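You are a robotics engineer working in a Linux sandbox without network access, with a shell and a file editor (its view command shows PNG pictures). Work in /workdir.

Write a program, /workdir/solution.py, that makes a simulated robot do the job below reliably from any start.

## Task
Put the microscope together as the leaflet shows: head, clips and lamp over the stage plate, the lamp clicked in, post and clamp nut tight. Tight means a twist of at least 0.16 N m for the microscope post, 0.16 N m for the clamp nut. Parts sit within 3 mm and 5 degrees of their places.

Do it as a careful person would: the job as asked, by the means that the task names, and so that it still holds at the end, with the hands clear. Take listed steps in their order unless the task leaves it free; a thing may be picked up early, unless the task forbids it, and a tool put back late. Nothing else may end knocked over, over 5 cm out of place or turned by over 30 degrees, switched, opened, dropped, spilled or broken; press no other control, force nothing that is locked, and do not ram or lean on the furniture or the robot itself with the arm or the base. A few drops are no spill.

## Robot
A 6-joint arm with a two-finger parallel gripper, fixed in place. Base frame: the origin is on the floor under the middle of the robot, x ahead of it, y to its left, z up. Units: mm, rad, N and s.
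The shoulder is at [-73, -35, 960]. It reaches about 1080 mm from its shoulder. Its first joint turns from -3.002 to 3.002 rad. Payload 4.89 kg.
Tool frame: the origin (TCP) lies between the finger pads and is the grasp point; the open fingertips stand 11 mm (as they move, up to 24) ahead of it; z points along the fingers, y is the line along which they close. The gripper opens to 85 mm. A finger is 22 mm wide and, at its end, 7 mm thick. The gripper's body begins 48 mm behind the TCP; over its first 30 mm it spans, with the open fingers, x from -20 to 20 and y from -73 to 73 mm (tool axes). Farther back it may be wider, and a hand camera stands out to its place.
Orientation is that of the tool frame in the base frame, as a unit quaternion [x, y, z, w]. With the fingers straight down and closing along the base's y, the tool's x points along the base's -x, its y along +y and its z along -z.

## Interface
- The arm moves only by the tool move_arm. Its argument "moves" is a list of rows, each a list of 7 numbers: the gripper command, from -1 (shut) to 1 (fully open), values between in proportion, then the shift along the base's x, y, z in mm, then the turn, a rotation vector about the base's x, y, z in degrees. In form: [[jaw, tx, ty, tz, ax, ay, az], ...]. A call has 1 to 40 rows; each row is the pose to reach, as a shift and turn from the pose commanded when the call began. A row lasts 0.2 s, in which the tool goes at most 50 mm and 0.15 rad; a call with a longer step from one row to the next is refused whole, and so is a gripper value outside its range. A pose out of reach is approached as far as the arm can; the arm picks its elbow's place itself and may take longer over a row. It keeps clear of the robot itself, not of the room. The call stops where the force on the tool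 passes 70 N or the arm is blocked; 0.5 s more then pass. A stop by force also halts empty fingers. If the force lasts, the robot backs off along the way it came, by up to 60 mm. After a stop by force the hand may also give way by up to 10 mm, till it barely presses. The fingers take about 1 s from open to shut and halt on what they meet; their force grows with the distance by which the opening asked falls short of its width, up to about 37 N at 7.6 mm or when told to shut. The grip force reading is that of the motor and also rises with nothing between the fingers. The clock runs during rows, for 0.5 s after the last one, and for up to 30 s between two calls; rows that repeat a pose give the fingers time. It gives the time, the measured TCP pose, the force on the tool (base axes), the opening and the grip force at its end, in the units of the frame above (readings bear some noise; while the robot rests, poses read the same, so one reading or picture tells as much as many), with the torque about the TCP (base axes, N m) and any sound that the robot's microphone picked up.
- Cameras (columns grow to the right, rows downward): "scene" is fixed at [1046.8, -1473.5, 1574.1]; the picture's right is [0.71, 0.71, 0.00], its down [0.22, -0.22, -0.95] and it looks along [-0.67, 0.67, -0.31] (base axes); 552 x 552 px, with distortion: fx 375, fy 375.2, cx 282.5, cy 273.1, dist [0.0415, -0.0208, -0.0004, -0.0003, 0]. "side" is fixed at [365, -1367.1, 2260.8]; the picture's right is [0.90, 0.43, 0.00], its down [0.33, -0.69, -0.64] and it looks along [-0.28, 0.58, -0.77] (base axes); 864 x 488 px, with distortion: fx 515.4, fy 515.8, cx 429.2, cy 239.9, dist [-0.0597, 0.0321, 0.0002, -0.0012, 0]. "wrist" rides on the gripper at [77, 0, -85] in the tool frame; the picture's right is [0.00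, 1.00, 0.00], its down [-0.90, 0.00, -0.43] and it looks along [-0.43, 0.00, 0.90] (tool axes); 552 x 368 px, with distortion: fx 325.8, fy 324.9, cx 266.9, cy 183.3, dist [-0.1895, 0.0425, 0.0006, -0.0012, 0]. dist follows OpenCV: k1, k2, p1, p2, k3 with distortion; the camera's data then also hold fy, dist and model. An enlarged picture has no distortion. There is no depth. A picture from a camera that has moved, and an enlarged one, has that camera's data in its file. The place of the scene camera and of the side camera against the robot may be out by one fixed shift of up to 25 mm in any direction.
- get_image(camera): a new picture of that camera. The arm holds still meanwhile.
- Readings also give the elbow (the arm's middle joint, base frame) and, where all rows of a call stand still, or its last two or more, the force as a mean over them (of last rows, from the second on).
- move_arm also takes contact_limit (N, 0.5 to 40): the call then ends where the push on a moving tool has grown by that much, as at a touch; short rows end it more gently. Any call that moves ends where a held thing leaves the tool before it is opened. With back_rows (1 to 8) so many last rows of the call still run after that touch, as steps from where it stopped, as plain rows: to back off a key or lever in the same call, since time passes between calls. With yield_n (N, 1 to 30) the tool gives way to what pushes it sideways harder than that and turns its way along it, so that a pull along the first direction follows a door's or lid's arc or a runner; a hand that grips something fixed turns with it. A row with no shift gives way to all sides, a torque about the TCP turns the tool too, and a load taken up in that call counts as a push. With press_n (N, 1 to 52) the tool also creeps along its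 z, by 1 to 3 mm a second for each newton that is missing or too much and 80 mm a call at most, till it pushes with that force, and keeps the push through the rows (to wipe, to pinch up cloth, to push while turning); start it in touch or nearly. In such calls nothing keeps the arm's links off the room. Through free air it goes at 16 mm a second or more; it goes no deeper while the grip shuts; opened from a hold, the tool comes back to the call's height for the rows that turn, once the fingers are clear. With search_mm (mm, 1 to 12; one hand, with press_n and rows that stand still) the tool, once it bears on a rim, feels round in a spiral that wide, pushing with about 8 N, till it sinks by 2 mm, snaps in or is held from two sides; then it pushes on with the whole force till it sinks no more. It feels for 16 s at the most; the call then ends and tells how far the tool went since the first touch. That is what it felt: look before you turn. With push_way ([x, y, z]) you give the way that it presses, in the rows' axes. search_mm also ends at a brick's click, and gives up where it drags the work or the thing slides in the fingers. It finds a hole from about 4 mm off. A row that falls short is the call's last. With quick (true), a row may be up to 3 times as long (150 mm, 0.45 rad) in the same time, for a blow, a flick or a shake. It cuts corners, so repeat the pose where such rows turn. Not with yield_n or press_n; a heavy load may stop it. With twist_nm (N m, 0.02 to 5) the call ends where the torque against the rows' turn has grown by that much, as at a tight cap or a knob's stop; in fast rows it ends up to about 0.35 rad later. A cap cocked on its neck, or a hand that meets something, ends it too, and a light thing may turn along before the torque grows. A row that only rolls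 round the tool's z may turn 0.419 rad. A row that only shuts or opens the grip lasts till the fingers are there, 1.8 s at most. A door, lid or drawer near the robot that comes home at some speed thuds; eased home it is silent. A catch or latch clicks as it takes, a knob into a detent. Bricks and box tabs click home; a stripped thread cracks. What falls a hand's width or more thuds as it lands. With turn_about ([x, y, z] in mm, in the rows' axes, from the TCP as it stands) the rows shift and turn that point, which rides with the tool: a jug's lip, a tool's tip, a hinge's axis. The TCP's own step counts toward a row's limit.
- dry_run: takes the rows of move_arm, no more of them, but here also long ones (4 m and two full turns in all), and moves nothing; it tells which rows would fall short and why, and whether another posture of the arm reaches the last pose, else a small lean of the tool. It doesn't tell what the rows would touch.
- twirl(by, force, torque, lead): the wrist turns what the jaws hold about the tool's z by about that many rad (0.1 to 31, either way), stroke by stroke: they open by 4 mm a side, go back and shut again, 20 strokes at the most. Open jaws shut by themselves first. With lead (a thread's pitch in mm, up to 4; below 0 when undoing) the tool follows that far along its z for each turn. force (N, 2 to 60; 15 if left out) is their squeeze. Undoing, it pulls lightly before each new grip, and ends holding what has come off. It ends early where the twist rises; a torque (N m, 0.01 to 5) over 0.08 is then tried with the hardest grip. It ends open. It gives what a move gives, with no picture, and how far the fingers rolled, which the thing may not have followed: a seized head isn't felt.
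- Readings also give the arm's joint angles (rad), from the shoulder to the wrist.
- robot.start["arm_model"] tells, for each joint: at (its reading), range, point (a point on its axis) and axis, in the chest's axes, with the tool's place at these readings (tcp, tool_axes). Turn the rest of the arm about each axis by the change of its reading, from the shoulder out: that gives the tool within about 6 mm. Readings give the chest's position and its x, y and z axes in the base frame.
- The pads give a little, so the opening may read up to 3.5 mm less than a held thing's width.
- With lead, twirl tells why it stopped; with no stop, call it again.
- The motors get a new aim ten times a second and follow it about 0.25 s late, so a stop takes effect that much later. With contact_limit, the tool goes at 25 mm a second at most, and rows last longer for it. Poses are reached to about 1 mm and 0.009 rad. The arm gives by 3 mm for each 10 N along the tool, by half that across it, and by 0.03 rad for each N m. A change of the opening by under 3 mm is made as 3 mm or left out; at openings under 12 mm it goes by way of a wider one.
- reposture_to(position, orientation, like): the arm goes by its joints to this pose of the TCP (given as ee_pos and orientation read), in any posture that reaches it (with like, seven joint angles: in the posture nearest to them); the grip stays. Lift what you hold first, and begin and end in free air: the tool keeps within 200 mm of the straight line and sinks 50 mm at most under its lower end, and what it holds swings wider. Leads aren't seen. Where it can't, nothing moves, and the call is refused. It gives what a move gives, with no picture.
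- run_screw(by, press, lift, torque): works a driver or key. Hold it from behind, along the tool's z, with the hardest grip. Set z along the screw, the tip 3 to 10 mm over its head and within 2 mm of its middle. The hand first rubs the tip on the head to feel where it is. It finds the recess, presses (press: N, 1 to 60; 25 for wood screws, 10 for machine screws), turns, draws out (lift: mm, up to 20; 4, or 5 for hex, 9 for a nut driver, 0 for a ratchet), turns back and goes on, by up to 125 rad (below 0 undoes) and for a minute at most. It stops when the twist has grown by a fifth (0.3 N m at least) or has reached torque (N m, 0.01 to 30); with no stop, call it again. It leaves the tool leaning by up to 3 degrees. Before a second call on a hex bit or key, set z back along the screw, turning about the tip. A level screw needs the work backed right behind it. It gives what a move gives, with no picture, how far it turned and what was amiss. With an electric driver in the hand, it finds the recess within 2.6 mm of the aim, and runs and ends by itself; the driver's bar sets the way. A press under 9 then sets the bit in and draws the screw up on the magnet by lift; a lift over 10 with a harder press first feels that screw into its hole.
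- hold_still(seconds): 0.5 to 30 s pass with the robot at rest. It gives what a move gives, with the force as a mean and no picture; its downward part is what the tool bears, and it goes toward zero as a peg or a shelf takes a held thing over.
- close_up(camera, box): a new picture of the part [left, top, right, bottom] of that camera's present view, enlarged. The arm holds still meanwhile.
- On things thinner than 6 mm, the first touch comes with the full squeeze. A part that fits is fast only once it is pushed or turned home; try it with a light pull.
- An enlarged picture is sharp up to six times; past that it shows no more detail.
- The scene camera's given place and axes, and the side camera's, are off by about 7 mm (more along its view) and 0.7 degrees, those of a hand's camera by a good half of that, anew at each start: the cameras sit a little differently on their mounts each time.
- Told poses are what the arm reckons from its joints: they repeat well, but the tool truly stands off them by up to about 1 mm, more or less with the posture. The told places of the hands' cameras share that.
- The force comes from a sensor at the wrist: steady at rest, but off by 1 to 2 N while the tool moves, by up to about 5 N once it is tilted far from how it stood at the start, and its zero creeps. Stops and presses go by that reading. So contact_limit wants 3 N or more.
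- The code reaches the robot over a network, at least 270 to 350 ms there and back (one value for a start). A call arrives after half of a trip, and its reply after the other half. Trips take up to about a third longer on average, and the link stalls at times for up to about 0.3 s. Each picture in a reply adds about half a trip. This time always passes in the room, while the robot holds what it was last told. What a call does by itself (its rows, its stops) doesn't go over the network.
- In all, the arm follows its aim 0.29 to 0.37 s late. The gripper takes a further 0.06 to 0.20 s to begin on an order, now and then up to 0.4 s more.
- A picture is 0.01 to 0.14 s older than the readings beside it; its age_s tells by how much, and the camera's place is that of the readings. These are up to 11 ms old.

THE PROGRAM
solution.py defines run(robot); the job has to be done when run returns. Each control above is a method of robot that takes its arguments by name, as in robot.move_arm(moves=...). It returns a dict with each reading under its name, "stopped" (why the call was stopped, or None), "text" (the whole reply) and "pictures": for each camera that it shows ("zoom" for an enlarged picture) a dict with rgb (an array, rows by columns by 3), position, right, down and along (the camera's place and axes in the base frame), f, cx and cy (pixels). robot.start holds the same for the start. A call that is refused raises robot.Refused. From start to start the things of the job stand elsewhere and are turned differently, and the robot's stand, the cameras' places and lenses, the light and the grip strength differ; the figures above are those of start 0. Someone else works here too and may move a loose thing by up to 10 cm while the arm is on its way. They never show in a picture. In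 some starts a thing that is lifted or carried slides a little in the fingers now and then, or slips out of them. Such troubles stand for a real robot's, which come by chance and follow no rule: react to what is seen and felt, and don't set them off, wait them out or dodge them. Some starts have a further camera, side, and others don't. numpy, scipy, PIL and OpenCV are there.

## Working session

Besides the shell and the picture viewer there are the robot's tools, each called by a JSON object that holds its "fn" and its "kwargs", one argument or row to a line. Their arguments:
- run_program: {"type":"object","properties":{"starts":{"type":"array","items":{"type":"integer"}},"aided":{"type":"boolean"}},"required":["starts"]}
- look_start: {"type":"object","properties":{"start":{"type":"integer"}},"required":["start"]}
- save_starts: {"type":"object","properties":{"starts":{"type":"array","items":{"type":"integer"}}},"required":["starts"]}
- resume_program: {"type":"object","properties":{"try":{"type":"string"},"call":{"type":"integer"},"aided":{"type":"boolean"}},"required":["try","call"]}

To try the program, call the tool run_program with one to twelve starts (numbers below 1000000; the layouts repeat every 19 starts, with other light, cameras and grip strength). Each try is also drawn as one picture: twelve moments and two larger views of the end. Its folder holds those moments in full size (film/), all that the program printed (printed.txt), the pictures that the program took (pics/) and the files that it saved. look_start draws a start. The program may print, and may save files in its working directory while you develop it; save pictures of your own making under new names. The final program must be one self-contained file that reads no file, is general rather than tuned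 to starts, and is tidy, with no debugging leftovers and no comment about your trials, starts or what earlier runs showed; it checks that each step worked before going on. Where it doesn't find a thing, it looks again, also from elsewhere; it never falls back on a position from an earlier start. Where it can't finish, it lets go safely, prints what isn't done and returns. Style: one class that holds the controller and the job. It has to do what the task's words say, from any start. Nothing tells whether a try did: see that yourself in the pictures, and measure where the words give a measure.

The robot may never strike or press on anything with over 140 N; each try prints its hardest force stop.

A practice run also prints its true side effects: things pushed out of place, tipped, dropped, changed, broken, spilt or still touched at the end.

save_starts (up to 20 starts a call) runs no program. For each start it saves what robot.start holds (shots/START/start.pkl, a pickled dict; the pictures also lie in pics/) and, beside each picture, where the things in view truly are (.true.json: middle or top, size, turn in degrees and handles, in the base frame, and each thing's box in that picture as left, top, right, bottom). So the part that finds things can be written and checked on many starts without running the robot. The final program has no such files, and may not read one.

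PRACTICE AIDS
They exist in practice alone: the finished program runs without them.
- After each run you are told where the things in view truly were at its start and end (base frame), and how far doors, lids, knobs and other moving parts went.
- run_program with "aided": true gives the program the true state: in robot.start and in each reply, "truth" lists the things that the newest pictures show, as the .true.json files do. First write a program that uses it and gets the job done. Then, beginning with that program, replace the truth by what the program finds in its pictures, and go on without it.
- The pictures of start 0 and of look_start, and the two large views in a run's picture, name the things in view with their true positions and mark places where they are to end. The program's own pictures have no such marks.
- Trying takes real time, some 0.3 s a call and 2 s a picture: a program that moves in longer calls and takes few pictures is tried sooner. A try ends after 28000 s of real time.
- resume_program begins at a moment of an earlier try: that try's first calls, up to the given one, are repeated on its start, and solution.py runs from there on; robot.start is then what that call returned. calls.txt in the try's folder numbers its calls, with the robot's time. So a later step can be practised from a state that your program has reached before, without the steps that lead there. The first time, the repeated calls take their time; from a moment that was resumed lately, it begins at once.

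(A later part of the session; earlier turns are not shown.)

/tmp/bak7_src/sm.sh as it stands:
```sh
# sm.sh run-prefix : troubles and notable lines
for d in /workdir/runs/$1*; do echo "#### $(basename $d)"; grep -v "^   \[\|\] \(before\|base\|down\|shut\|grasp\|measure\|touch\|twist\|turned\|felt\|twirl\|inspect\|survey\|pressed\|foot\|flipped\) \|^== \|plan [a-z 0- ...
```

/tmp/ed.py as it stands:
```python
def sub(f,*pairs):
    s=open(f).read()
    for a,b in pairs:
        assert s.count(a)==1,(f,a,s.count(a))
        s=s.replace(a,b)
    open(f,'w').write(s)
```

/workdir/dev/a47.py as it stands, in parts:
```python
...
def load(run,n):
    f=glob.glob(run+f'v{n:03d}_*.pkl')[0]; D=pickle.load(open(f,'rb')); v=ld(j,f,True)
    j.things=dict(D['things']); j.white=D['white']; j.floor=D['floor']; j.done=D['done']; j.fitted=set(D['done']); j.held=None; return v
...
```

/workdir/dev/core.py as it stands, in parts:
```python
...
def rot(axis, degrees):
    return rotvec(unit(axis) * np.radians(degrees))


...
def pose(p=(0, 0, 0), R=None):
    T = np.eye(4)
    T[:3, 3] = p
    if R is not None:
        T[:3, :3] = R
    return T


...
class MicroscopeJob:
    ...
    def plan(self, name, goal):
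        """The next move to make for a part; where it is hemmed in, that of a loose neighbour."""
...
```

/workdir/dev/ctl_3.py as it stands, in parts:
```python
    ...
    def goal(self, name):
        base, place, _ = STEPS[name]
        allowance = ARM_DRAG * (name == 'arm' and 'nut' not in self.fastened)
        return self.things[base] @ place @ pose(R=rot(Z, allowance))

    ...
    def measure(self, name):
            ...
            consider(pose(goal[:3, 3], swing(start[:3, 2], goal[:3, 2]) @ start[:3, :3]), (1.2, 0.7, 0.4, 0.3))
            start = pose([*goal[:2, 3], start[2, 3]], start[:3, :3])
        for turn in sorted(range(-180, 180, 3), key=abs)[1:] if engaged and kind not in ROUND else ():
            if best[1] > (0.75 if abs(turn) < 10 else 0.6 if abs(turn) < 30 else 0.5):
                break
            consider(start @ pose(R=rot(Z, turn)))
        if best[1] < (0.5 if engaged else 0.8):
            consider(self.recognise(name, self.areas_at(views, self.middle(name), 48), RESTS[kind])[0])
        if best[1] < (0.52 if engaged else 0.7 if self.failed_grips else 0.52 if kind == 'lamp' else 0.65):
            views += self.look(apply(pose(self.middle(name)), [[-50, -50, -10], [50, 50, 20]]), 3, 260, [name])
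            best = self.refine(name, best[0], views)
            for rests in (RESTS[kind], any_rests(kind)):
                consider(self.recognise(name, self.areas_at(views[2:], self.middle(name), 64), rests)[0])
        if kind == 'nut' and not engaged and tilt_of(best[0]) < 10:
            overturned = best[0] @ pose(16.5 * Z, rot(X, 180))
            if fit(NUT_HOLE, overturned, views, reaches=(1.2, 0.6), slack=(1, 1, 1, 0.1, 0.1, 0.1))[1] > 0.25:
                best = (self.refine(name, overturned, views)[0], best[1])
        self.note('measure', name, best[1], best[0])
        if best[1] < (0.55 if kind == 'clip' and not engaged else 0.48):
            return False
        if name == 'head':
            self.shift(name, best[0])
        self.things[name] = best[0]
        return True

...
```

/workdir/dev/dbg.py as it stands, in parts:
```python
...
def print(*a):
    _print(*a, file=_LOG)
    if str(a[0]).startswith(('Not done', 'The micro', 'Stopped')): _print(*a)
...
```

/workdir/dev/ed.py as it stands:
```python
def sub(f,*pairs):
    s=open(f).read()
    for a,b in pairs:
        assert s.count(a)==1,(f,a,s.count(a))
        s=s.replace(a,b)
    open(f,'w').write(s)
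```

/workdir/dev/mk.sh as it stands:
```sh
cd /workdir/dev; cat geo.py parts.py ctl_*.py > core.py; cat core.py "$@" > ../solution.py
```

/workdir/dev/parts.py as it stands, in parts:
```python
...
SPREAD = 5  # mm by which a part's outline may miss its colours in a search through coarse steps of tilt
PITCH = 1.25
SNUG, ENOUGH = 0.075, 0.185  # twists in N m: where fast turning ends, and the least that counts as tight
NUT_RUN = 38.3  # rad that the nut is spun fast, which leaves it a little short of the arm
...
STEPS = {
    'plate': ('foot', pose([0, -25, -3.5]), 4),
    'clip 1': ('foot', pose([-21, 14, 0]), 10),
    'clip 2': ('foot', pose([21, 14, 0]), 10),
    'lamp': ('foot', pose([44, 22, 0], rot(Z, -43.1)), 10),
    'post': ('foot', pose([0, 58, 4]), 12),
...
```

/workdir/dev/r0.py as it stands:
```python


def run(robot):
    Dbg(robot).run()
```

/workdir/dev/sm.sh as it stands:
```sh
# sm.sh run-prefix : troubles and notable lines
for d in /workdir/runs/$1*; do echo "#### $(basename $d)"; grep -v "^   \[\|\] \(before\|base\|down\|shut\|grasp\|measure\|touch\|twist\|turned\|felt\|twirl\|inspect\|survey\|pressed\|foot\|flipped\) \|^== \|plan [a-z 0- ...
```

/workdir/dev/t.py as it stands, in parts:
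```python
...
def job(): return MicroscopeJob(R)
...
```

View /workdir/pics/m1.png

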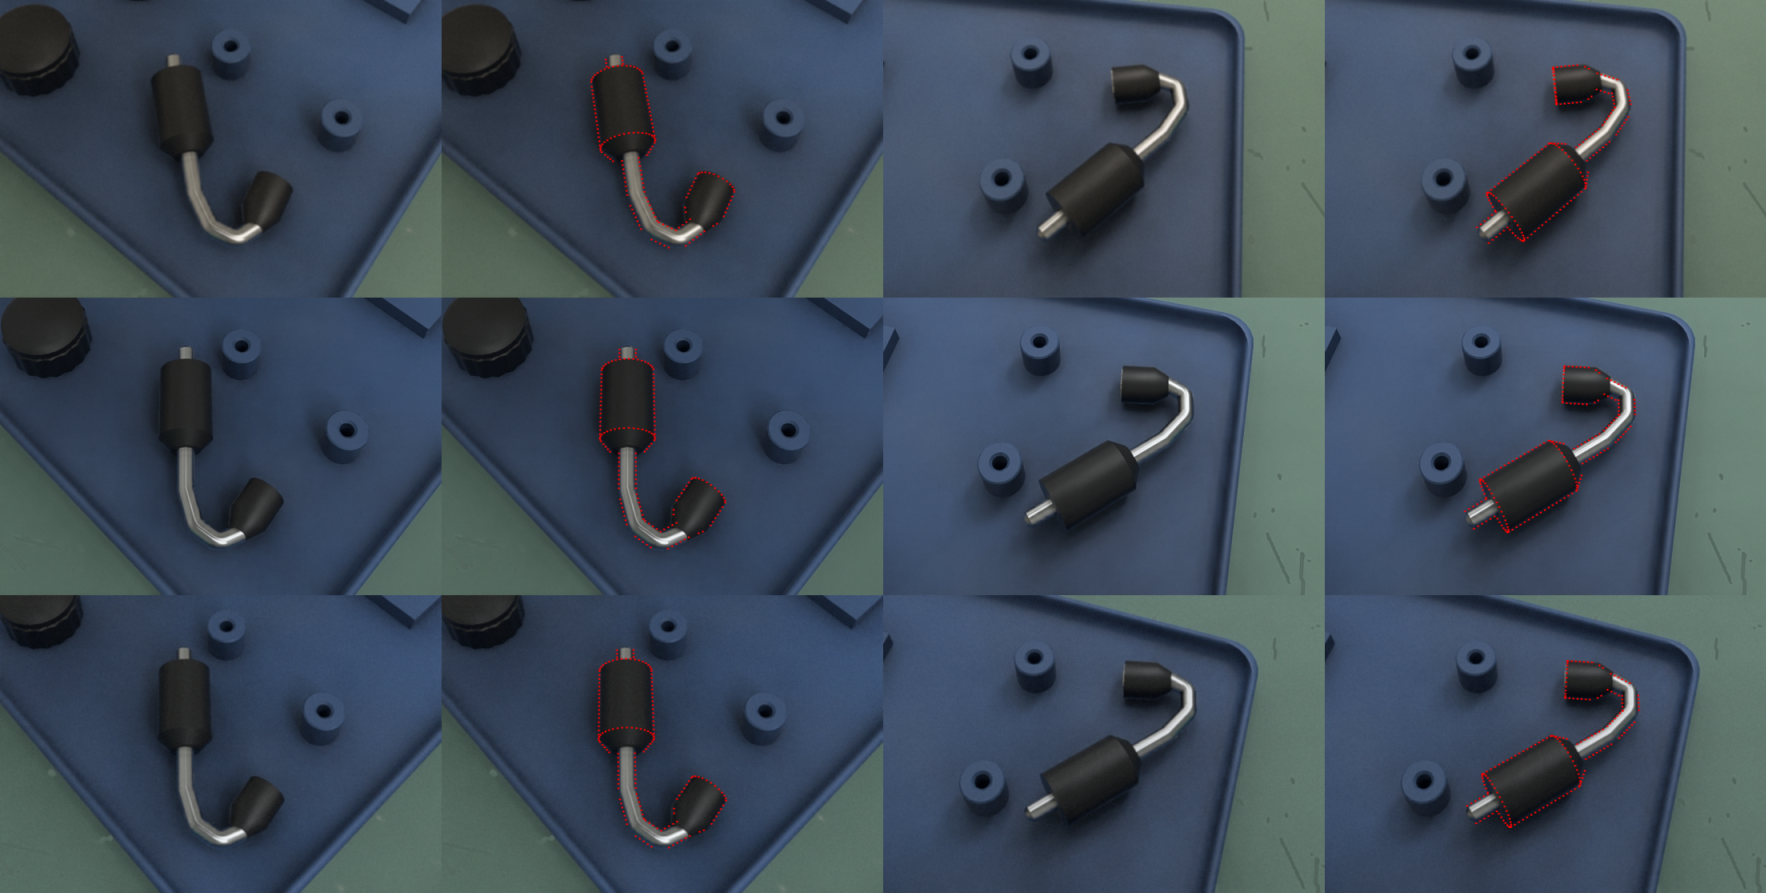

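```bash
cd /workdir/dev; cat > /tmp/e3.py <<'EOF'
from ed import sub
sub('ctl_3.py',
("""        if best[1] < (0.52 if engaged else 0.7 if self.failed_grips else 0.52 if kind == 'lamp' else 0.65):
""",
"""        least, sure = (0.48, 0.52) if engaged else SUPPORTS.get(kind, (0.48, 0.65))
        if best[1] < (0.7 if self.failed_grips and not engaged else sure):
"""),
("""        if best[1] < (0.55 if kind == 'clip' and not engaged else 0.48):
""",
"""        if best[1] < least:
"""))
sub('parts.py', ("PITCH = 1.25\n", """# The shares of its outline by which a loose part counts as seen, and as beyond doubt, where not the usual ones.
SUPPORTS = {'clip': (0.55, 0.65), 'lamp': (0.44, 0.52)}
PITCH = 1.25
"""))
EOF
PYTHONPATH=. python3 /tmp/e3.py; sh mk.sh dbg.py r0.py; ls /workdir/runs/056_start229/s*.pkl; cat > a49.py <<'EOF'
from t import *
import sys
stage={'lamp':4,'ring':6,'nut':8,'all':11}
for f in sorted(glob.glob('/workdir/runs/056_*/log.txt'))[:8]:
  s=sorted(glob.glob(f[:-7]+'s*.pkl'),key=lambda p:int(p.split('/s')[-1][:-4]))[-1]
  for st,n in stage.items():
    j=job(); d=pickle.load(open(s,'rb')); d.pop('reply'); d.pop('n'); j.__dict__.update(d)
    names=list(STEPS)
    for e in names[:n]: j.things[e]=j.goal(e)
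    for e in names[n:]: j.things.pop(e,None)
    j.done=names[:n]; j.fitted=set(names[:n]); j.failed_grips=[]
    out=[]
    for c in ('clip 1','clip 2'):
      keep=j.things[c]; j.things[c]=keep@pose(R=rot(Z,12))
      t=time.time()
      try:
        g=j.plan(c,j.goal(c)); lean=[np.degrees(np.arccos(min(1,-(P@g['G'])[2,2]))) for P in (g['take'],g['put'])]
        out.append('%s %s cost %.1f lean (%.0f %.0f) w %.0f held %.1f play %s %s %.0fs' % (g['name'],g['aim'],g['cost'], *lean, g['width'], .5*np.sum(g['strip'] < g['depth']-.7), g['take_play'], g['put_play'],time.time()-t))
      except Trouble as e: out.append(str(e))
      j.things[c]=keep
    print(f.split('/')[-2],st,' | '.join(out),flush=True)
EOF
timeout 550 python3 a49.py
```

```text
/workdir/runs/056_start229/s030.pkl
/workdir/runs/056_start229/s054.pkl
/workdir/runs/056_start229/s078.pkl
/workdir/runs/056_start229/s102.pkl
/workdir/runs/056_start229/s210.pkl
/workdir/runs/056_start229/s264.pkl
/workdir/runs/056_start229/s288.pkl
/workdir/runs/056_start229/s312.pkl
/workdir/runs/056_start229/s358.pkl
/workdir/runs/056_start229/s394.pkl
/workdir/runs/056_start229/s416.pkl
/workdir/runs/056_start229/s452.pkl
/workdir/runs/056_start229/s456.pkl
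/workdir/runs/056_start229/s484.pkl
/workdir/runs/056_start229/s518.pkl
056_start224 lamp clip 1 goal cost 3.4 lean (0 0) w 12 held 6.0 play 6 6 0s | there is no way to grip it
056_start224 ring clip 1 goal cost 6.4 lean (22 22) w 12 held 3.5 play 3.5 6 0s | there is no way to grip it
056_start224 nut there is no way to grip it | there is no way to grip it
056_start224 all there is no way to grip it | there is no way to grip it
056_start225 lamp clip 1 goal cost 3.3 lean (0 0) w 12 held 6.0 play 6 6 0s | there is no way to grip it
056_start225 ring clip 1 goal cost 6.4 lean (22 22) w 12 held 3.5 play 3.5 6 0s | there is no way to grip it
056_start225 nut clip 1 floor cost 14.8 lean (37 40) w 12 held 2.0 play 2 6 6s | there is no way to grip it
056_start225 all there is no way to grip it | there is no way to grip it
056_start226 lamp clip 1 goal cost 3.3 lean (0 0) w 12 held 6.0 play 6 6 0s | there is no way to grip it
056_start226 ring clip 1 goal cost 6.4 lean (22 22) w 12 held 3.5 play 3.5 6 0s | there is no way to grip it
056_start226 nut there is no way to grip it | there is no way to grip it
056_start226 all there is no way to grip it | there is no way to grip it
056_start227 lamp clip 1 goal cost 3.4 lean (0 0) w 12 held 6.0 play 6 6 0s | there is no way to grip it
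056_start227 ring clip 1 goal cost 6.4 lean (22 22) w 12 held 3.5 play 3.5 6 0s | there is no way to grip it
056_start227 nut there is no way to grip it | there is no way to grip it
056_start227 all there is no way to grip it | there is no way to grip it
056_start228 lamp clip 1 goal cost 3.3 lean (0 0) w 12 held 6.0 play 6 6 0s | there is no way to grip it
056_start228 ring clip 1 goal cost 6.4 lean (22 22) w 12 held 3.5 play 3.5 6 0s | there is no way to grip it
056_start228 nut there is no way to grip it | there is no way to grip it
056_start228 all there is no way to grip it | there is no way to grip it
056_start229 lamp clip 1 goal cost 3.3 lean (0 0) w 12 held 6.0 play 6 6 0s | there is no way to grip it
056_start229 ring clip 1 goal cost 6.4 lean (22 22) w 12 held 3.5 play 3.5 6 0s | there is no way to grip it
056_start229 nut there is no way to grip it | there is no way to grip it
056_start229 all there is no way to grip it | there is no way to grip it
056_start230 lamp clip 1 goal cost 3.5 lean (0 0) w 12 held 6.0 play 6 6 0s | there is no way to grip it
056_start230 ring clip 1 goal cost 6.5 lean (22 22) w 12 held 3.5 play 3.5 6 0s | there is no way to grip it
056_start230 nut there is no way to grip it | there is no way to grip it
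056_start230 all there is no way to grip it | there is no way to grip it
056_start231 lamp clip 1 goal cost 3.5 lean (0 0) w 12 held 6.0 play 6 6 0s | there is no way to grip it
056_start231 ring clip 1 goal cost 6.5 lean (22 23) w 12 held 3.5 play 3.5 6 0s | there is no way to grip it
056_start231 nut there is no way to grip it | there is no way to grip it
056_start231 all there is no way to grip it | there is no way to grip it
```

{"fn": "run_program", "kwargs": {
  "starts": [225,229,236,237,238,239,240,241,242,243,244,245]
}}

```text
start 225: the program ran to its end; ended at 1317 s after 450 calls; force stops 0; side effects: none; picture: runs/057_start225/film.png
truly, at the start (base frame, mm): round stage plate middle [620.0, 495.0, 754.0], turned -90.0 degrees; stage clip middle [534.0, 518.0, 758.0], turned -73.0 degrees; stage clip middle [526.0, 472.0, 758.0], turned -90.0 degrees; stop ring middle [560.0, 575.0, 750.0], turned -90.0 degrees; focus arm middle [580.0, 660.0, 764.0], turned -90.0 degrees; microscope head middle [599.0, 42.0, 797.0], turned -100.0 degrees; eyepiece middle [535.0, 195.0, 766.0], turned -100.0 degrees; eyepiece middle [505.0, 41.0, 766.0], turned -12.0 degrees; spot lamp middle [647.0, 107.0, 753.0], turned -106.0 degrees; microscope post middle [630.0, 575.0, 811.0], turned -90.0 degrees; clamp nut middle [503.0, 575.0, 753.0], turned -90.0 degrees
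truly, at the end (base frame, mm): round stage plate middle [570.0, 340.0, 762.0], turned -93.0 degrees; stage clip middle [590.0, 319.0, 763.0], turned -91.0 degrees; stage clip middle [590.0, 361.0, 763.0], turned -90.0 degrees; stop ring middle [653.0, 340.0, 842.0], turned -105.0 degrees; focus arm middle [606.0, 340.0, 868.0], turned -90.0 degrees; microscope head middle [570.0, 340.0, 889.0], turned -90.0 degrees; eyepiece middle [556.0, 312.0, 937.0], turned -101.0 degrees; eyepiece middle [556.0, 368.0, 937.0], turned 14.0 degrees; spot lamp middle [609.0, 303.0, 788.0], turned -89.0 degrees; microscope post middle [653.0, 340.0, 833.0], turned -102.0 degrees; clamp nut middle [653.0, 340.0, 897.0], turned 159.0 degrees; microscope foot middle [595.0, 340.0, 759.0], turned -90.0 degrees; microscope leaflet middle [874.0, 288.0, 873.0], turned -108.0 degrees; blue parts tray middle [575.0, 580.0, 748.0], turned -90.0 degrees; blue parts tray middle [575.0, 102.0, 748.0], turned -100.0 degrees
The microscope is assembled.

start 229: the program ran to its end; ended at 1375 s after 486 calls; force stops 0; side effects: none; picture: runs/057_start229/film.png
truly, at the start (base frame, mm): round stage plate middle [163.0, 791.0, 754.0], turned -49.0 degrees; stage clip middle [53.0, 727.0, 749.0], turned -11.0 degrees; stage clip middle [106.0, 713.0, 758.0], turned -49.0 degrees; stop ring middle [65.0, 813.0, 750.0], turned -49.0 degrees; focus arm middle [25.0, 890.0, 764.0], turned -49.0 degrees; microscope head middle [479.0, 458.0, 797.0], turned -53.0 degrees; eyepiece middle [324.0, 515.0, 766.0], turned -53.0 degrees; eyepiece middle [393.0, 401.0, 766.0], turned -138.0 degrees; spot lamp middle [446.0, 542.0, 752.0], turned -92.0 degrees; microscope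 post middle [118.0, 858.0, 811.0], turned -49.0 degrees; clamp nut middle [22.0, 776.0, 753.0], turned -49.0 degrees; blue parts tray middle [73.0, 827.0, 748.0], turned -49.0 degrees
truly, at the end (base frame, mm): round stage plate middle [233.0, 645.0, 762.0], turned -68.0 degrees; stage clip middle [262.0, 644.0, 763.0], turned -46.0 degrees; stage clip middle [233.0, 674.0, 763.0], turned -46.0 degrees; stop ring middle [292.0, 703.0, 842.0], turned -69.0 degrees; focus arm middle [259.0, 670.0, 868.0], turned -46.0 degrees; microscope head middle [233.0, 644.0, 889.0], turned -45.0 degrees; eyepiece middle [243.0, 615.0, 937.0], turned -42.0 degrees; eyepiece middle [203.0, 654.0, 937.0], turned -128.0 degrees; spot lamp middle [287.0, 646.0, 788.0], turned -46.0 degrees; microscope post middle [292.0, 703.0, 833.0], turned -66.0 degrees; clamp nut middle [292.0, 703.0, 897.0], turned 155.0 degrees; microscope foot middle [251.0, 662.0, 759.0], turned -46.0 degrees; microscope leaflet middle [485.0, 807.0, 873.0], turned -45.0 degrees; blue parts tray middle [73.0, 827.0, 748.0], turned -49.0 degrees; blue parts tray middle [419.0, 481.0, 748.0], turned -53.0 degrees
The microscope is assembled.

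start 236: the program ran to its end; ended at 1320 s after 478 calls; force stops 0; side effects: none; picture: runs/057_start236/film.png
truly, at the start (base frame, mm): round stage plate middle [231.0, 720.0, 754.0], turned -43.0 degrees; stage clip middle [149.0, 667.0, 758.0], turned -43.0 degrees; stage clip middle [183.0, 636.0, 758.0], turned -43.0 degrees; stop ring middle [141.0, 717.0, 750.0], turned 132.0 degrees; focus arm middle [83.0, 804.0, 764.0], turned -43.0 degrees; microscope head middle [501.0, 344.0, 797.0], turned 65.0 degrees; eyepiece middle [382.0, 427.0, 766.0], turned -41.0 degrees; eyepiece middle [414.0, 391.0, 766.0], turned 132.0 degrees; spot lamp middle [450.0, 445.0, 752.0], turned 149.0 degrees; microscope post middle [180.0, 782.0, 811.0], turned -43.0 degrees; clamp nut middle [92.0, 690.0, 753.0], turned -43.0 degrees; blue parts tray middle [138.0, 746.0, 748.0], turned -43.0 degrees
truly, at the end (base frame, mm): round stage plate middle [304.0, 573.0, 762.0], turned -58.0 degrees; stage clip middle [303.0, 602.0, 763.0], turned -45.0 degrees; stage clip middle [333.0, 572.0, 763.0], turned -45.0 degrees; stop ring middle [363.0, 631.0, 842.0], turned 127.0 degrees; focus arm middle [330.0, 598.0, 868.0], turned -45.0 degrees; microscope head middle [304.0, 572.0, 889.0], turned -44.0 degrees; eyepiece middle [314.0, 543.0, 937.0], turned -28.0 degrees; eyepiece middle [274.0, 582.0, 937.0], turned -175.0 degrees; spot lamp middle [358.0, 574.0, 788.0], turned -44.0 degrees; microscope post middle [363.0, 632.0, 833.0], turned -60.0 degrees; clamp nut middle [363.0, 632.0, 897.0], turned -170.0 degrees; microscope foot middle [322.0, 591.0, 759.0], turned -45.0 degrees; microscope leaflet middle [447.0, 824.0, 873.0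], turned -51.0 degrees; blue parts tray middle [482.0, 413.0, 748.0], turned -41.0 degrees
The microscope is assembled.

start 237: the program ran to its end; ended at 1217 s after 451 calls; force stops 0; side effects: none; picture: runs/057_start237/film.png
truly, at the start (base frame, mm): round stage plate middle [230.0, 859.0, 754.0], turned -45.0 degrees; stage clip middle [147.0, 809.0, 758.0], turned -45.0 degrees; stage clip middle [180.0, 776.0, 758.0], turned -45.0 degrees; stop ring middle [142.0, 882.0, 750.0], turned -45.0 degrees; focus arm middle [85.0, 947.0, 764.0], turned -45.0 degrees; microscope head middle [556.0, 550.0, 797.0], turned -52.0 degrees; eyepiece middle [400.0, 605.0, 766.0], turned -52.0 degrees; eyepiece middle [483.0, 649.0, 766.0], turned 87.0 degrees; spot lamp middle [483.0, 523.0, 752.0], turned 89.0 degrees; microscope post middle [180.0, 923.0, 811.0], turned -45.0 degrees; clamp nut middle [91.0, 833.0, 753.0], turned -45.0 degrees
truly, at the end (base frame, mm): round stage plate middle [304.0, 714.0, 762.0], turned -49.0 degrees; stage clip middle [303.0, 743.0, 763.0], turned -46.0 degrees; stage clip middle [333.0, 714.0, 763.0], turned -45.0 degrees; stop ring middle [363.0, 773.0, 842.0], turned -56.0 degrees; focus arm middle [329.0, 740.0, 868.0], turned -46.0 degrees; microscope head middle [302.0, 715.0, 889.0], turned -46.0 degrees; eyepiece middle [312.0, 685.0, 937.0], turned -53.0 degrees; eyepiece middle [273.0, 726.0, 937.0], turned 79.0 degrees; spot lamp middle [358.0, 716.0, 788.0], turned -47.0 degrees; microscope post middle [363.0, 773.0, 833.0], turned -46.0 degrees; clamp nut middle [363.0, 773.0, 897.0], turned -155.0 degrees; microscope foot middle [322.0, 732.0, 759.0], turned -45.0 degrees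; microscope leaflet middle [479.0, 957.0, 873.0], turned -49.0 degrees; blue parts tray middle [138.0, 887.0, 748.0], turned -45.0 degrees; blue parts tray middle [496.0, 572.0, 748.0], turned -52.0 degrees
truly, parts that move: brown mailer front wall turns from 90 (shut) to 0 (open) degrees: 0 at the start, 0 to 0 on the way, 0 at the end
The microscope is assembled.

start 238: the program ran to its end; ended at 1266 s after 455 calls; force stops 0; side effects: none; picture: runs/057_start238/film.png
truly, at the start (base frame, mm): round stage plate middle [230.0, 788.0, 754.0], turned -45.0 degrees; stage clip middle [147.0, 738.0, 758.0], turned -45.0 degrees; stage clip middle [180.0, 706.0, 758.0], turned -45.0 degrees; stop ring middle [131.0, 803.0, 750.0], turned -45.0 degrees; focus arm middle [85.0, 877.0, 764.0], turned -45.0 degrees; microscope head middle [540.0, 462.0, 797.0], turned -45.0 degrees; eyepiece middle [378.0, 499.0, 766.0], turned -45.0 degrees; eyepiece middle [397.0, 457.0, 766.0], turned -39.0 degrees; spot lamp middle [512.0, 543.0, 752.0], turned 71.0 degrees; microscope post middle [180.0, 852.0, 811.0], turned -45.0 degrees; clamp nut middle [91.0, 762.0, 753.0], turned -45.0 degrees; microscope foot middle [322.0, 661.0, 759.0], turned -45.0 degrees; blue parts tray middle [477.0, 477.0, 748.0], turned -45.0 degrees
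truly, at the end (base frame, mm): round stage plate middle [305.0, 643.0, 762.0], turned -62.0 degrees; stage clip middle [303.0, 672.0, 763.0], turned -45.0 degrees; stage clip middle [333.0, 642.0, 763.0], turned -45.0 degrees; stop ring middle [363.0, 702.0, 842.0], turned -54.0 degrees; focus arm middle [330.0, 669.0, 868.0], turned -45.0 degrees; microscope head middle [304.0, 643.0, 889.0], turned -46.0 degrees; eyepiece middle [314.0, 613.0, 937.0], turned -41.0 degrees; eyepiece middle [275.0, 653.0, 937.0], turned -68.0 degrees; spot lamp middle [358.0, 645.0, 788.0], turned -45.0 degrees; microscope post middle [363.0, 702.0, 833.0], turned -56.0 degrees; clamp nut middle [363.0, 702.0, 897.0], turned -179.0 degrees; microscope foot middle [322.0, 661.0, 759.0], turned -45.0 degrees; microscope leaflet middle [518.0, 869.0, 873.0], turned -37.0 degrees; blue parts tray middle [138.0, 817.0, 748.0], turned -45.0 degrees; blue parts tray middle [477.0, 477.0, 748.0], turned -45.0 degrees
truly, parts that move: brown mailer front wall turns from 90 (shut) to 0 (open) degrees: 0 at the start, 0 to 0 on the way, 0 at the end; brown mailer right front ear turns from 90 (shut) to 0 (open) degrees: -0 at the start, -0 to -0 on the way, -0 at the end; brown mailer left outer wall turns from 90 (shut) to 0 (open) degrees: 0 at the start, 0 to 0 on the way, 0 at the end; brown mailer left inner wall turns from 90 (shut) to 0 (open) degrees: 0 at the start, 0 to 0 on the way, 0 at the end; brown mailer right inner wall turns from 90 (shut) to 0 (open) degrees: 0 at the start, 0 to 0 on the way, 0 at the end; brown mailer right outer wall turns from 90 (shut) to 0 (open) degrees: 0 at the start, 0 to 0 on the way, 0 at the end
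The microscope is assembled.

start 239: the program ran to its end; ended at 1365 s after 486 calls; force stops 0; side effects: none; picture: runs/057_start239/film.png
truly, at the start (base frame, mm): round stage plate middle [159.0, 788.0, 754.0], turned -45.0 degrees; stage clip middle [109.0, 706.0, 758.0], turned -45.0 degrees; stop ring middle [78.0, 808.0, 750.0], turned -128.0 degrees; focus arm middle [14.0, 877.0, 764.0], turned -45.0 degrees; microscope head middle [473.0, 476.0, 797.0], turned -48.0 degrees; eyepiece middle [314.0, 521.0, 766.0], turned -48.0 degrees; eyepiece middle [381.0, 418.0, 766.0], turned -66.0 degrees; spot lamp middle [363.0, 525.0, 752.0], turned -147.0 degrees; microscope post middle [110.0, 852.0, 811.0], turned -45.0 degrees; clamp nut middle [39.0, 773.0, 753.0], turned -69.0 degrees; blue parts tray middle [411.0, 495.0, 748.0], turned -48.0 degrees
truly, at the end (base frame, mm): round stage plate middle [233.0, 643.0, 762.0], turned -107.0 degrees; stage clip middle [262.0, 643.0, 763.0], turned -46.0 degrees; stage clip middle [233.0, 673.0, 763.0], turned -45.0 degrees; stop ring middle [292.0, 702.0, 842.0], turned -149.0 degrees; focus arm middle [259.0, 668.0, 868.0], turned -45.0 degrees; microscope head middle [234.0, 642.0, 889.0], turned -44.0 degrees; eyepiece middle [204.0, 652.0, 937.0], turned -67.0 degrees; eyepiece middle [244.0, 613.0, 937.0], turned -50.0 degrees; spot lamp middle [287.0, 645.0, 788.0], turned -45.0 degrees; microscope post middle [292.0, 702.0, 833.0], turned -65.0 degrees; clamp nut middle [292.0, 702.0, 897.0], turned 153.0 degrees; microscope foot middle [251.0, 661.0, 759.0], turned -45.0 degrees; microscope leaflet middle [434.0, 885.0, 873.0], turned -50.0 degrees; blue parts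 tray middle [67.0, 817.0, 748.0], turned -45.0 degrees; blue parts tray middle [411.0, 495.0, 748.0], turned -48.0 degrees
The microscope is assembled.

start 240: the program ran to its end; ended at 1234 s after 431 calls; force stops 0; side effects: none; picture: runs/057_start240/film.png
truly, at the start (base frame, mm): round stage plate middle [159.0, 718.0, 754.0], turned -45.0 degrees; stage clip middle [76.0, 668.0, 758.0], turned -45.0 degrees; stage clip middle [109.0, 635.0, 758.0], turned -45.0 degrees; stop ring middle [60.0, 732.0, 750.0], turned -45.0 degrees; focus arm middle [14.0, 806.0, 764.0], turned -45.0 degrees; microscope head middle [434.0, 334.0, 797.0], turned -95.0 degrees; eyepiece middle [307.0, 384.0, 766.0], turned -31.0 degrees; eyepiece middle [381.0, 433.0, 766.0], turned -146.0 degrees; spot lamp middle [515.0, 416.0, 752.0], turned 54.0 degrees; microscope post middle [110.0, 781.0, 811.0], turned -45.0 degrees; clamp nut middle [20.0, 692.0, 753.0], turned -45.0 degrees; microscope foot middle [251.0, 590.0, 759.0], turned -45.0 degrees; blue parts tray middle [408.0, 387.0, 748.0], turned -31.0 degrees; microscope leaflet middle [475.0, 764.0, 873.0], turned -44.0 degrees
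truly, at the end (base frame, mm): round stage plate middle [234.0, 573.0, 762.0], turned -106.0 degrees; stage clip middle [233.0, 601.0, 763.0], turned -45.0 degrees; stage clip middle [262.0, 572.0, 763.0], turned -45.0 degrees; stop ring middle [292.0, 631.0, 842.0], turned -69.0 degrees; focus arm middle [260.0, 597.0, 868.0], turned -44.0 degrees; microscope head middle [234.0, 571.0, 889.0], turned -44.0 degrees; eyepiece middle [204.0, 580.0, 937.0], turned -31.0 degrees; eyepiece middle [244.0, 541.0, 937.0], turned -139.0 degrees; spot lamp middle [287.0, 574.0, 788.0], turned -45.0 degrees; microscope post middle [292.0, 631.0, 833.0], turned -59.0 degrees; clamp nut middle [292.0, 631.0, 897.0], turned -176.0 degrees; microscope foot middle [251.0, 590.0, 759.0], turned -45.0 degrees; microscope leaflet middle [475.0, 764.0, 873.0], turned -44.0 degrees; blue parts tray middle [67.0, 746.0, 748.0], turned -45.0 degrees; blue parts tray middle [408.0, 387.0, 748.0], turned -31.0 degrees
The microscope is assembled.

start 241: the program ran to its end; ended at 1391 s after 495 calls; force stops 0; side effects: none; picture: runs/057_start241/film.png
truly, at the start (base frame, mm): round stage plate middle [207.0, 697.0, 754.0], turned -43.0 degrees; stage clip middle [126.0, 643.0, 758.0], turned -43.0 degrees; stage clip middle [160.0, 612.0, 758.0], turned -43.0 degrees; stop ring middle [107.0, 707.0, 750.0], turned -43.0 degrees; focus arm middle [58.0, 779.0, 764.0], turned -43.0 degrees; microscope head middle [465.0, 290.0, 797.0], turned 13.0 degrees; eyepiece middle [373.0, 422.0, 766.0], turned -58.0 degrees; eyepiece middle [433.0, 379.0, 766.0], turned 76.0 degrees; spot lamp middle [440.0, 445.0, 752.0], turned -149.0 degrees; microscope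 post middle [155.0, 758.0, 811.0], turned -43.0 degrees; clamp nut middle [69.0, 665.0, 753.0], turned -43.0 degrees; microscope foot middle [286.0, 555.0, 759.0], turned -45.0 degrees; blue parts tray middle [114.0, 721.0, 748.0], turned -43.0 degrees
truly, at the end (base frame, mm): round stage plate middle [266.0, 538.0, 762.0], turned -67.0 degrees; stage clip middle [265.0, 567.0, 763.0], turned -44.0 degrees; stage clip middle [296.0, 538.0, 763.0], turned -44.0 degrees; stop ring middle [324.0, 597.0, 842.0], turned -50.0 degrees; focus arm middle [291.0, 563.0, 868.0], turned -45.0 degrees; microscope head middle [266.0, 538.0, 889.0], turned -44.0 degrees; eyepiece middle [236.0, 547.0, 937.0], turned -49.0 degrees; eyepiece middle [276.0, 508.0, 937.0], turned 88.0 degrees; spot lamp middle [320.0, 540.0, 788.0], turned -46.0 degrees; microscope post middle [324.0, 597.0, 833.0], turned -37.0 degrees; clamp nut middle [324.0, 597.0, 897.0], turned -166.0 degrees; microscope foot middle [284.0, 556.0, 759.0], turned -44.0 degrees; microscope leaflet middle [497.0, 717.0, 873.0], turned -47.0 degrees; blue parts tray middle [114.0, 721.0, 748.0], turned -43.0 degrees; blue parts tray middle [465.0, 379.0, 748.0], turned -58.0 degrees
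The microscope is assembled.

start 242: the program ran to its end; ended at 1182 s after 412 calls; force stops 0; side effects: none; picture: runs/057_start242/film.png
truly, at the start (base frame, mm): round stage plate middle [230.0, 788.0, 754.0], turned -45.0 degrees; stage clip middle [147.0, 738.0, 758.0], turned -45.0 degrees; stage clip middle [180.0, 706.0, 758.0], turned -45.0 degrees; stop ring middle [131.0, 803.0, 750.0], turned -45.0 degrees; focus arm middle [85.0, 877.0, 764.0], turned -45.0 degrees; microscope head middle [513.0, 513.0, 797.0], turned -143.0 degrees; eyepiece middle [373.0, 490.0, 766.0], turned -47.0 degrees; eyepiece middle [430.0, 468.0, 766.0], turned 81.0 degrees; spot lamp middle [486.0, 374.0, 752.0], turned 155.0 degrees; microscope post middle [180.0, 852.0, 811.0], turned -45.0 degrees; clamp nut middle [91.0, 762.0, 753.0], turned -45.0 degrees; microscope foot middle [322.0, 661.0, 759.0], turned -45.0 degrees; blue parts tray middle [138.0, 817.0, 748.0], turned -45.0 degrees
truly, at the end (base frame, mm): round stage plate middle [304.0, 644.0, 762.0], turned -55.0 degrees; stage clip middle [303.0, 673.0, 763.0], turned -44.0 degrees; stage clip middle [334.0, 643.0, 763.0], turned -44.0 degrees; stop ring middle [363.0, 702.0, 842.0], turned -75.0 degrees; focus arm middle [330.0, 669.0, 868.0], turned -45.0 degrees; microscope head middle [305.0, 643.0, 889.0], turned -45.0 degrees; eyepiece middle [275.0, 653.0, 937.0], turned -45.0 degrees; eyepiece middle [315.0, 613.0, 937.0], turned 87.0 degrees; spot lamp middle [358.0, 645.0, 788.0], turned -44.0 degrees; microscope post middle [363.0, 702.0, 833.0], turned -53.0 degrees; clamp nut middle [363.0, 702.0, 897.0], turned -162.0 degrees; microscope foot middle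 [322.0, 661.0, 759.0], turned -45.0 degrees; microscope leaflet middle [497.0, 861.0, 873.0], turned -31.0 degrees; blue parts tray middle [471.0, 465.0, 748.0], turned -47.0 degrees
The microscope is assembled.

start 243: the program ran to its end; ended at 1335 s after 468 calls; force stops 0; side effects: none; picture: runs/057_start243/film.png
truly, at the start (base frame, mm): round stage plate middle [159.0, 718.0, 754.0], turned -45.0 degrees; stage clip middle [96.0, 640.0, 752.0], turned -49.0 degrees; stage clip middle [109.0, 635.0, 758.0], turned -45.0 degrees; stop ring middle [67.0, 747.0, 750.0], turned 75.0 degrees; focus arm middle [14.0, 806.0, 764.0], turned -45.0 degrees; microscope head middle [486.0, 395.0, 797.0], turned -50.0 degrees; eyepiece middle [328.0, 446.0, 766.0], turned -50.0 degrees; eyepiece middle [417.0, 333.0, 766.0], turned 82.0 degrees; spot lamp middle [355.0, 386.0, 752.0], turned -175.0 degrees; microscope post middle [110.0, 781.0, 811.0], turned -45.0 degrees; clamp nut middle [20.0, 692.0, 753.0], turned -45.0 degrees; blue parts tray middle [67.0, 746.0, 748.0], turned -45.0 degrees; microscope foot middle [251.0, 590.0, 759.0], turned -45.0 degrees
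truly, at the end (base frame, mm): round stage plate middle [234.0, 573.0, 762.0], turned -49.0 degrees; stage clip middle [262.0, 573.0, 763.0], turned -46.0 degrees; stage clip middle [233.0, 602.0, 763.0], turned -45.0 degrees; stop ring middle [292.0, 631.0, 842.0], turned 50.0 degrees; focus arm middle [259.0, 598.0, 868.0], turned -44.0 degrees; microscope head middle [235.0, 571.0, 889.0], turned -44.0 degrees; eyepiece middle [245.0, 542.0, 937.0], turned -34.0 degrees; eyepiece middle [205.0, 581.0, 937.0], turned 96.0 degrees; spot lamp middle [287.0, 575.0, 788.0], turned -45.0 degrees; microscope post middle [292.0, 631.0, 833.0], turned -62.0 degrees; clamp nut middle [292.0, 631.0, 897.0], turned -157.0 degrees; microscope foot middle [251.0, 591.0, 759.0], turned -45.0 degrees; microscope leaflet middle [481.0, 774.0, 873.0], turned -34.0 degrees; blue parts tray middle [425.0, 416.0, 748.0], turned -50.0 degrees; blue parts tray middle [67.0, 746.0, 748.0], turned -45.0 degrees
The microscope is assembled.

start 244: the program ran to its end; ended at 1419 s after 495 calls; force stops 0; side effects: none; picture: runs/057_start244/film.png
truly, at the start (base frame, mm): round stage plate middle [620.0, 495.0, 754.0], turned -90.0 degrees; stage clip middle [534.0, 518.0, 758.0], turned -73.0 degrees; stage clip middle [526.0, 472.0, 758.0], turned -90.0 degrees; stop ring middle [560.0, 575.0, 750.0], turned -90.0 degrees; focus arm middle [579.0, 660.0, 764.0], turned -90.0 degrees; microscope head middle [599.0, 42.0, 797.0], turned -100.0 degrees; eyepiece middle [535.0, 195.0, 766.0], turned -100.0 degrees; eyepiece middle [505.0, 41.0, 766.0], turned -12.0 degrees; spot lamp middle [647.0, 107.0, 753.0], turned -106.0 degrees; microscope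 post middle [630.0, 575.0, 811.0], turned -90.0 degrees; clamp nut middle [503.0, 575.0, 753.0], turned -90.0 degrees; microscope foot middle [595.0, 340.0, 759.0], turned -90.0 degrees; blue parts tray middle [575.0, 102.0, 748.0], turned -100.0 degrees
truly, at the end (base frame, mm): round stage plate middle [571.0, 341.0, 762.0], turned -112.0 degrees; stage clip middle [590.0, 319.0, 763.0], turned -91.0 degrees; stage clip middle [590.0, 362.0, 763.0], turned -90.0 degrees; stop ring middle [653.0, 340.0, 842.0], turned -118.0 degrees; focus arm middle [606.0, 339.0, 868.0], turned -89.0 degrees; microscope head middle [570.0, 339.0, 889.0], turned -90.0 degrees; eyepiece middle [556.0, 367.0, 937.0], turned -99.0 degrees; eyepiece middle [556.0, 311.0, 937.0], turned 3.0 degrees; spot lamp middle [609.0, 303.0, 788.0], turned -90.0 degrees; microscope post middle [653.0, 340.0, 833.0], turned -108.0 degrees; clamp nut middle [653.0, 340.0, 897.0], turned 140.0 degrees; microscope foot middle [595.0, 340.0, 759.0], turned -90.0 degrees; microscope leaflet middle [874.0, 289.0, 873.0], turned -108.0 degrees; blue parts tray middle [575.0, 580.0, 748.0], turned -90.0 degrees; blue parts tray middle [575.0, 102.0, 748.0], turned -100.0 degrees
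The microscope is assembled.

start 245: the program ran to its end; ended at 1235 s after 444 calls; force stops 0; side effects: none; picture: runs/057_start245/film.png
truly, at the start (base frame, mm): round stage plate middle [200.0, 831.0, 754.0], turned -48.0 degrees; stage clip middle [115.0, 785.0, 758.0], turned -48.0 degrees; stage clip middle [146.0, 751.0, 758.0], turned -48.0 degrees; stop ring middle [102.0, 850.0, 750.0], turned -48.0 degrees; focus arm middle [60.0, 927.0, 764.0], turned -48.0 degrees; microscope head middle [501.0, 493.0, 797.0], turned -32.0 degrees; eyepiece middle [335.0, 492.0, 766.0], turned -32.0 degrees; eyepiece middle [416.0, 502.0, 766.0], turned -141.0 degrees; spot lamp middle [466.0, 431.0, 752.0], turned 79.0 degrees; microscope post middle [154.0, 897.0, 811.0], turned -48.0 degrees; clamp nut middle [60.0, 812.0, 753.0], turned -48.0 degrees; blue parts tray middle [436.0, 493.0, 748.0], turned -32.0 degrees
truly, at the end (base frame, mm): round stage plate middle [269.0, 679.0, 762.0], turned -94.0 degrees; stage clip middle [297.0, 678.0, 763.0], turned -46.0 degrees; stage clip middle [268.0, 708.0, 763.0], turned -45.0 degrees; stop ring middle [327.0, 737.0, 842.0], turned -66.0 degrees; focus arm middle [294.0, 704.0, 868.0], turned -46.0 degrees; microscope head middle [268.0, 679.0, 889.0], turned -46.0 degrees; eyepiece middle [238.0, 689.0, 937.0], turned -37.0 degrees; eyepiece middle [277.0, 650.0, 937.0], turned -126.0 degrees; spot lamp middle [323.0, 680.0, 788.0], turned -45.0 degrees; microscope post middle [327.0, 737.0, 833.0], turned -78.0 degrees; clamp nut middle [327.0, 737.0, 897.0], turned -174.0 degrees; microscope foot middle [286.0, 696.0, 759.0], turned -45.0 degrees; microscope leaflet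 middle [446.0, 925.0, 873.0], turned -46.0 degrees; blue parts tray middle [110.0, 864.0, 748.0], turned -48.0 degrees; blue parts tray middle [436.0, 493.0, 748.0], turned -32.0 degrees
The microscope is assembled.
```

```bash
cd /workdir/dev; sh sm.sh 057 14 | cut -c1-170
```

```text
#### 057_start225
[110] search lamp 0.59  at [646.7 106.8 751.9] tilt 90
[118] plan head floor cost 1.2 lean (0 0) w 50 held 26.0 play 6 6
[139] plan lamp floor cost 1.3 lean (5 8) w 18 held 20.0 play 6 6
The microscope is assembled.
plate[32] clip1[56] clip2[80] lamp[104] post[198] ring[235] arm[267] nut[291] arm[339] head[343] plate[379] arm[383] eyepiece1[387] eyepiece2[415] 
#### 057_start229
[118] plan lamp floor cost 3.6 lean (15 15) w 18 held 10.0 play 3.5 6
nut: it has been moved
[329] search nut 0.71  at [ 42.8 871.1 753.8] tilt 0
The microscope is assembled.
plate[30] clip1[54] clip2[83] lamp[112] post[187] ring[241] arm[273] nut[302] arm[379] head[383] arm[419] eyepiece1[423] eyepiece2[451] 
#### 057_start236
[108] plan lamp floor cost 1.5 lean (6 0) w 18 held 16.0 play 6 6
nut: it has been moved
[314] search nut 0.71  at [ 55.3 729.5 753. ] tilt 0
The microscope is assembled.
plate[30] clip1[54] clip2[78] lamp[102] post[177] ring[231] arm[263] nut[287] arm[363] head[367] arm[403] eyepiece1[407] eyepiece2[435] clip1[469] lamp[473] 
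#### 057_start237
[157] plan post floor cost 1.2 lean (8 8) w 20 held 32.0 play 6 6
The microscope is assembled.
plate[32] clip1[56] clip2[80] lamp[104] post[151] ring[222] arm[254] nut[292] arm[340] head[344] lamp[380] arm[384] eyepiece1[388] eyepiece2[416] 
#### 057_start238
[113] plan lamp holder cost 6.5 lean (32 60) w 18 held 6.5 play 3.5 6
The microscope is assembled.
plate[30] clip1[59] clip2[83] lamp[107] post[177] ring[231] arm[263] nut[287] arm[334] head[352] arm[388] eyepiece1[392] eyepiece2[420] 
#### 057_start239
[93] plan nut floor cost 2.4 lean (0 0) w 30 held 7.5 play 6 6
[114] plan clip 2 flip cost 4.3 lean (41 44) w 12 held 8.0 play 6 6
[159] plan eyepiece 1 floor cost 1.0 lean (0 0) w 29 held 19.0 play 6 6
[180] plan lamp floor cost 1.5 lean (0 2) w 18 held 20.0 play 6 6
The microscope is assembled.
plate[30] clip1[59] clip2[83] lamp[149] post[238] ring[276] arm[308] nut[332] arm[381] head[385] arm[421] eyepiece1[425] eyepiece2[451] 
#### 057_start240
[108] plan lamp floor cost 6.8 lean (25 25) w 18 held 4.0 play 3.5 6
[125] plan lamp holder cost 4.9 lean (31 60) w 18 held 8.5 play 6 6
The microscope is assembled.
plate[30] clip1[54] clip2[78] lamp[102] post[183] ring[218] arm[250] nut[274] arm[320] head[324] lamp[360] arm[364] eyepiece1[368] eyepiece2[396] 
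#### 057_start241
[147] plan lamp floor cost 1.6 lean (0 2) w 18 held 16.0 play 6 6
The microscope is assembled.
plate[30] clip1[54] clip2[98] lamp[141] post[210] ring[264] arm[308] nut[332] arm[384] head[388] lamp[424] arm[428] eyepiece1[432] eyepiece2[460] 
#### 057_start242
The microscope is assembled.
plate[30] clip1[54] clip2[78] lamp[107] post[159] ring[200] arm[232] nut[256] arm[301] head[305] arm[341] eyepiece1[345] eyepiece2[373] lamp[407] 
#### 057_start243
[89] plan clip 2 flip cost 4.0 lean (41 44) w 12 held 9.0 play 6 6
[135] plan lamp floor cost 1.9 lean (15 15) w 18 held 12.5 play 6 6
The microscope is assembled.
plate[30] clip1[59] clip2[83] lamp[129] post[204] ring[241] arm[273] nut[297] arm[343] head[361] arm[397] eyepiece1[401] eyepiece2[429] post[463] 
#### 057_start244
[132] plan head floor cost 1.2 lean (0 0) w 50 held 26.0 play 6 6
[153] plan lamp floor cost 1.3 lean (5 8) w 18 held 20.0 play 6 6
The microscope is assembled.
plate[30] clip1[54] clip2[78] lamp[122] post[212] ring[266] arm[303] nut[327] arm[374] head[392] arm[428] eyepiece1[432] eyepiece2[460] 
#### 057_start245
[112] plan lamp holder cost 6.8 lean (53 38) w 18 held 6.5 play 3.5 6
The microscope is assembled.
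plate[34] clip1[58] clip2[82] lamp[106] post[176] ring[225] arm[262] nut[286] arm[337] head[341] arm[377] eyepiece1[381] eyepiece2[409] 
```

```bash
cd /workdir/runs; sed -n '/^== .*clip 1/,/^== .*lamp/p' 057_start241/log.txt | cut -c1-230 | head -70; grep "inspect" 057_start2{36,37,40,41,42,43}/log.txt | awk '{v=($4 ~ /^[12]$/)?$5:$4; if (v<0.55) print}' | cut -c1-130
```

```text
== [54] t=130 clip 1
[60] measure clip 1 0.83 [-1.1  0.2 -0.2] [1.5 4.1 1.5] at [127.3 643.3 758.7] tilt 1
[60] plan clip 1 goal cost 3.0 lean (8 7) w 12 held 6.5 play 6 6
[63] before clip 1 0.92 [0.  0.4 0. ] [ 1.3 -0.3 -0.1] at [127.5 643.6 758.4] tilt 1
[64] down clip 1 0.00 [ 0.5 -0.3  0. ] [-0.1 -0.3  0.1] F=[ 0.7 -0.3  0.2]
[66] shut clip 1 0.94 [-0.4  0.1 -0.2] [-0.4 -3.2  0.2] w=12.0
[69] grasp clip 1 0.63 [-0.   1.6 -2.8] [-0.7 17.   4.3] w=12.0
[70] base foot 0.99 [ 0.2  0.1 -0. ] [0. 0. 0.] at [287.4 555.2 758.6] tilt 0
[71] touch clip 1 6.62 [-0.2  0.2  6.6] [ 0.3  0.5 -0.3] F=[-0.5  0.3  0.7]
[72] felt clip 1 6.64 [-0.6  0.6  6.6] [ 0.4  0.5 -0.3] F=[-1.  -1.1  6.8]
   [73] w=12.0 F=[0.  1.  0.8] the tool went since the first touch: [1.7, 0.3, -9.7] | stopped in row 8: it sank and bears again, or is held from two sides; the commanded pose is now the measured one
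[73] felt clip 1 -3.38 [-0.3  1.7 -3.4] [0.1 1.2 0.2] F=[0.  1.  0.8]
[80] foot foot 0.98 [ 0.   0.4 -0. ] [ 0.  0. -0.] at [287.4 555.6 758.6] tilt 0
[84] measure clip 1 0.79 GOAL [ 0.7 -0.2  0.7] [-0.3 -0.9 -3. ]
[84] plan clip 1 goal cost 2.8 lean (8 7) w 12 held 6.5 play 6 6
[87] before clip 1 0.88 [-0.   0.2 -0.5] [ 0.2  0.9 -0.3] at [268.4 566.8 763.3] tilt 0
[88] down clip 1 0.00 [ 0.5  0.3 -0.2] [-0.   0.1 -0.1] F=[ 0.4 -0.2 -0.9]
[90] shut clip 1 0.83 [-0.2 -0.1  0. ] [-0.2 -0.1 -0.1] w=12.0
[91] turned clip 1 0.00 [ 0.3 -0.1  0.1] [-0.7 -0.1 -0. ] F=[0.3 0.4 0.2]
[98] measure clip 1 0.79 GOAL [ 0.1 -0.1  0.8] [-0.3 -1.  -0. ]
== [98] t=226 clip 2
[104] measure clip 2 0.82 [-0.4  0.3 -1. ] [0.3 1.7 0.5] at [161.1 612.4 758.7] tilt 1
[104] plan clip 2 goal cost 3.0 lean (9 7) w 12 held 6.5 play 6 6
[107] before clip 2 0.91 [0.  0.1 0. ] [ 1.6 -0.6 -0. ] at [161.1 612.5 758.2] tilt 1
[108] down clip 2 0.00 [-0.3 -0.1  0.5] [-0.2 -0.   0. ] F=[0.7 0.3 0.5]
[110] shut clip 2 0.93 [-0.3 -0.1  0.1] [-0.2 -3.9 -0.2] w=12.0
[113] grasp clip 2 0.54 [  0.5   1.1 -11.5] [-0.3 39.6  2.9] w=12.0
[114] base foot 0.96 [ 0.3 -0.1 -0. ] [ 0.  0. -0.] at [287.3 555.1 758.6] tilt 0
[115] touch clip 2 19.10 [-0.5 -0.  19.1] [-0.   0.2  0.4] F=[-1.5  0.6  0.6]
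[116] felt clip 2 0.77 [-0.8  0.5  0.8] [0.3 0.4 0.4] F=[-0.1  3.6  7.8]
[123] foot foot 0.99 [-0.2  0.2 -0. ] [ 0.  0. -0.] at [287.1 555.6 758.6] tilt 0
[127] measure clip 2 0.78 GOAL [ 0.4 -0.3  1.1] [-0.3 -0.9 -3.8]
[127] plan clip 2 goal cost 2.8 lean (8 7) w 12 held 6.5 play 6 6
[130] before clip 2 0.97 [-0.3  0.6 -1. ] [ 0.5  1.1 -0. ] at [297.9 538.  763.2] tilt 0
[131] down clip 2 0.00 [ 0.3 -0.3  0.1] [-0.1 -0.2  0.1] F=[ 0.  -0.5 -0.4]
[133] shut clip 2 0.95 [-0.3  0.   0.2] [-0.6 -0.5  0. ] w=12.0
[134] turned clip 2 0.00 [0.5 0.3 0.2] [-0.7 -0.   0.2] F=[-0.1 -0.7 -0.2]
[141] measure clip 2 0.81 GOAL [0.4 0.1 0.6] [-0.4 -0.6 -0. ]
== [141] t=318 lamp
057_start240/log.txt:[430] inspect post 0.54 GOAL [0.6 0.3 0.4] [ 1.2 -0.9 -0. ]
057_start243/log.txt:[463] inspect post 0.49 GOAL [ 0.  -0.8  0.4] [-0.3 -0.1 -0. ]
```

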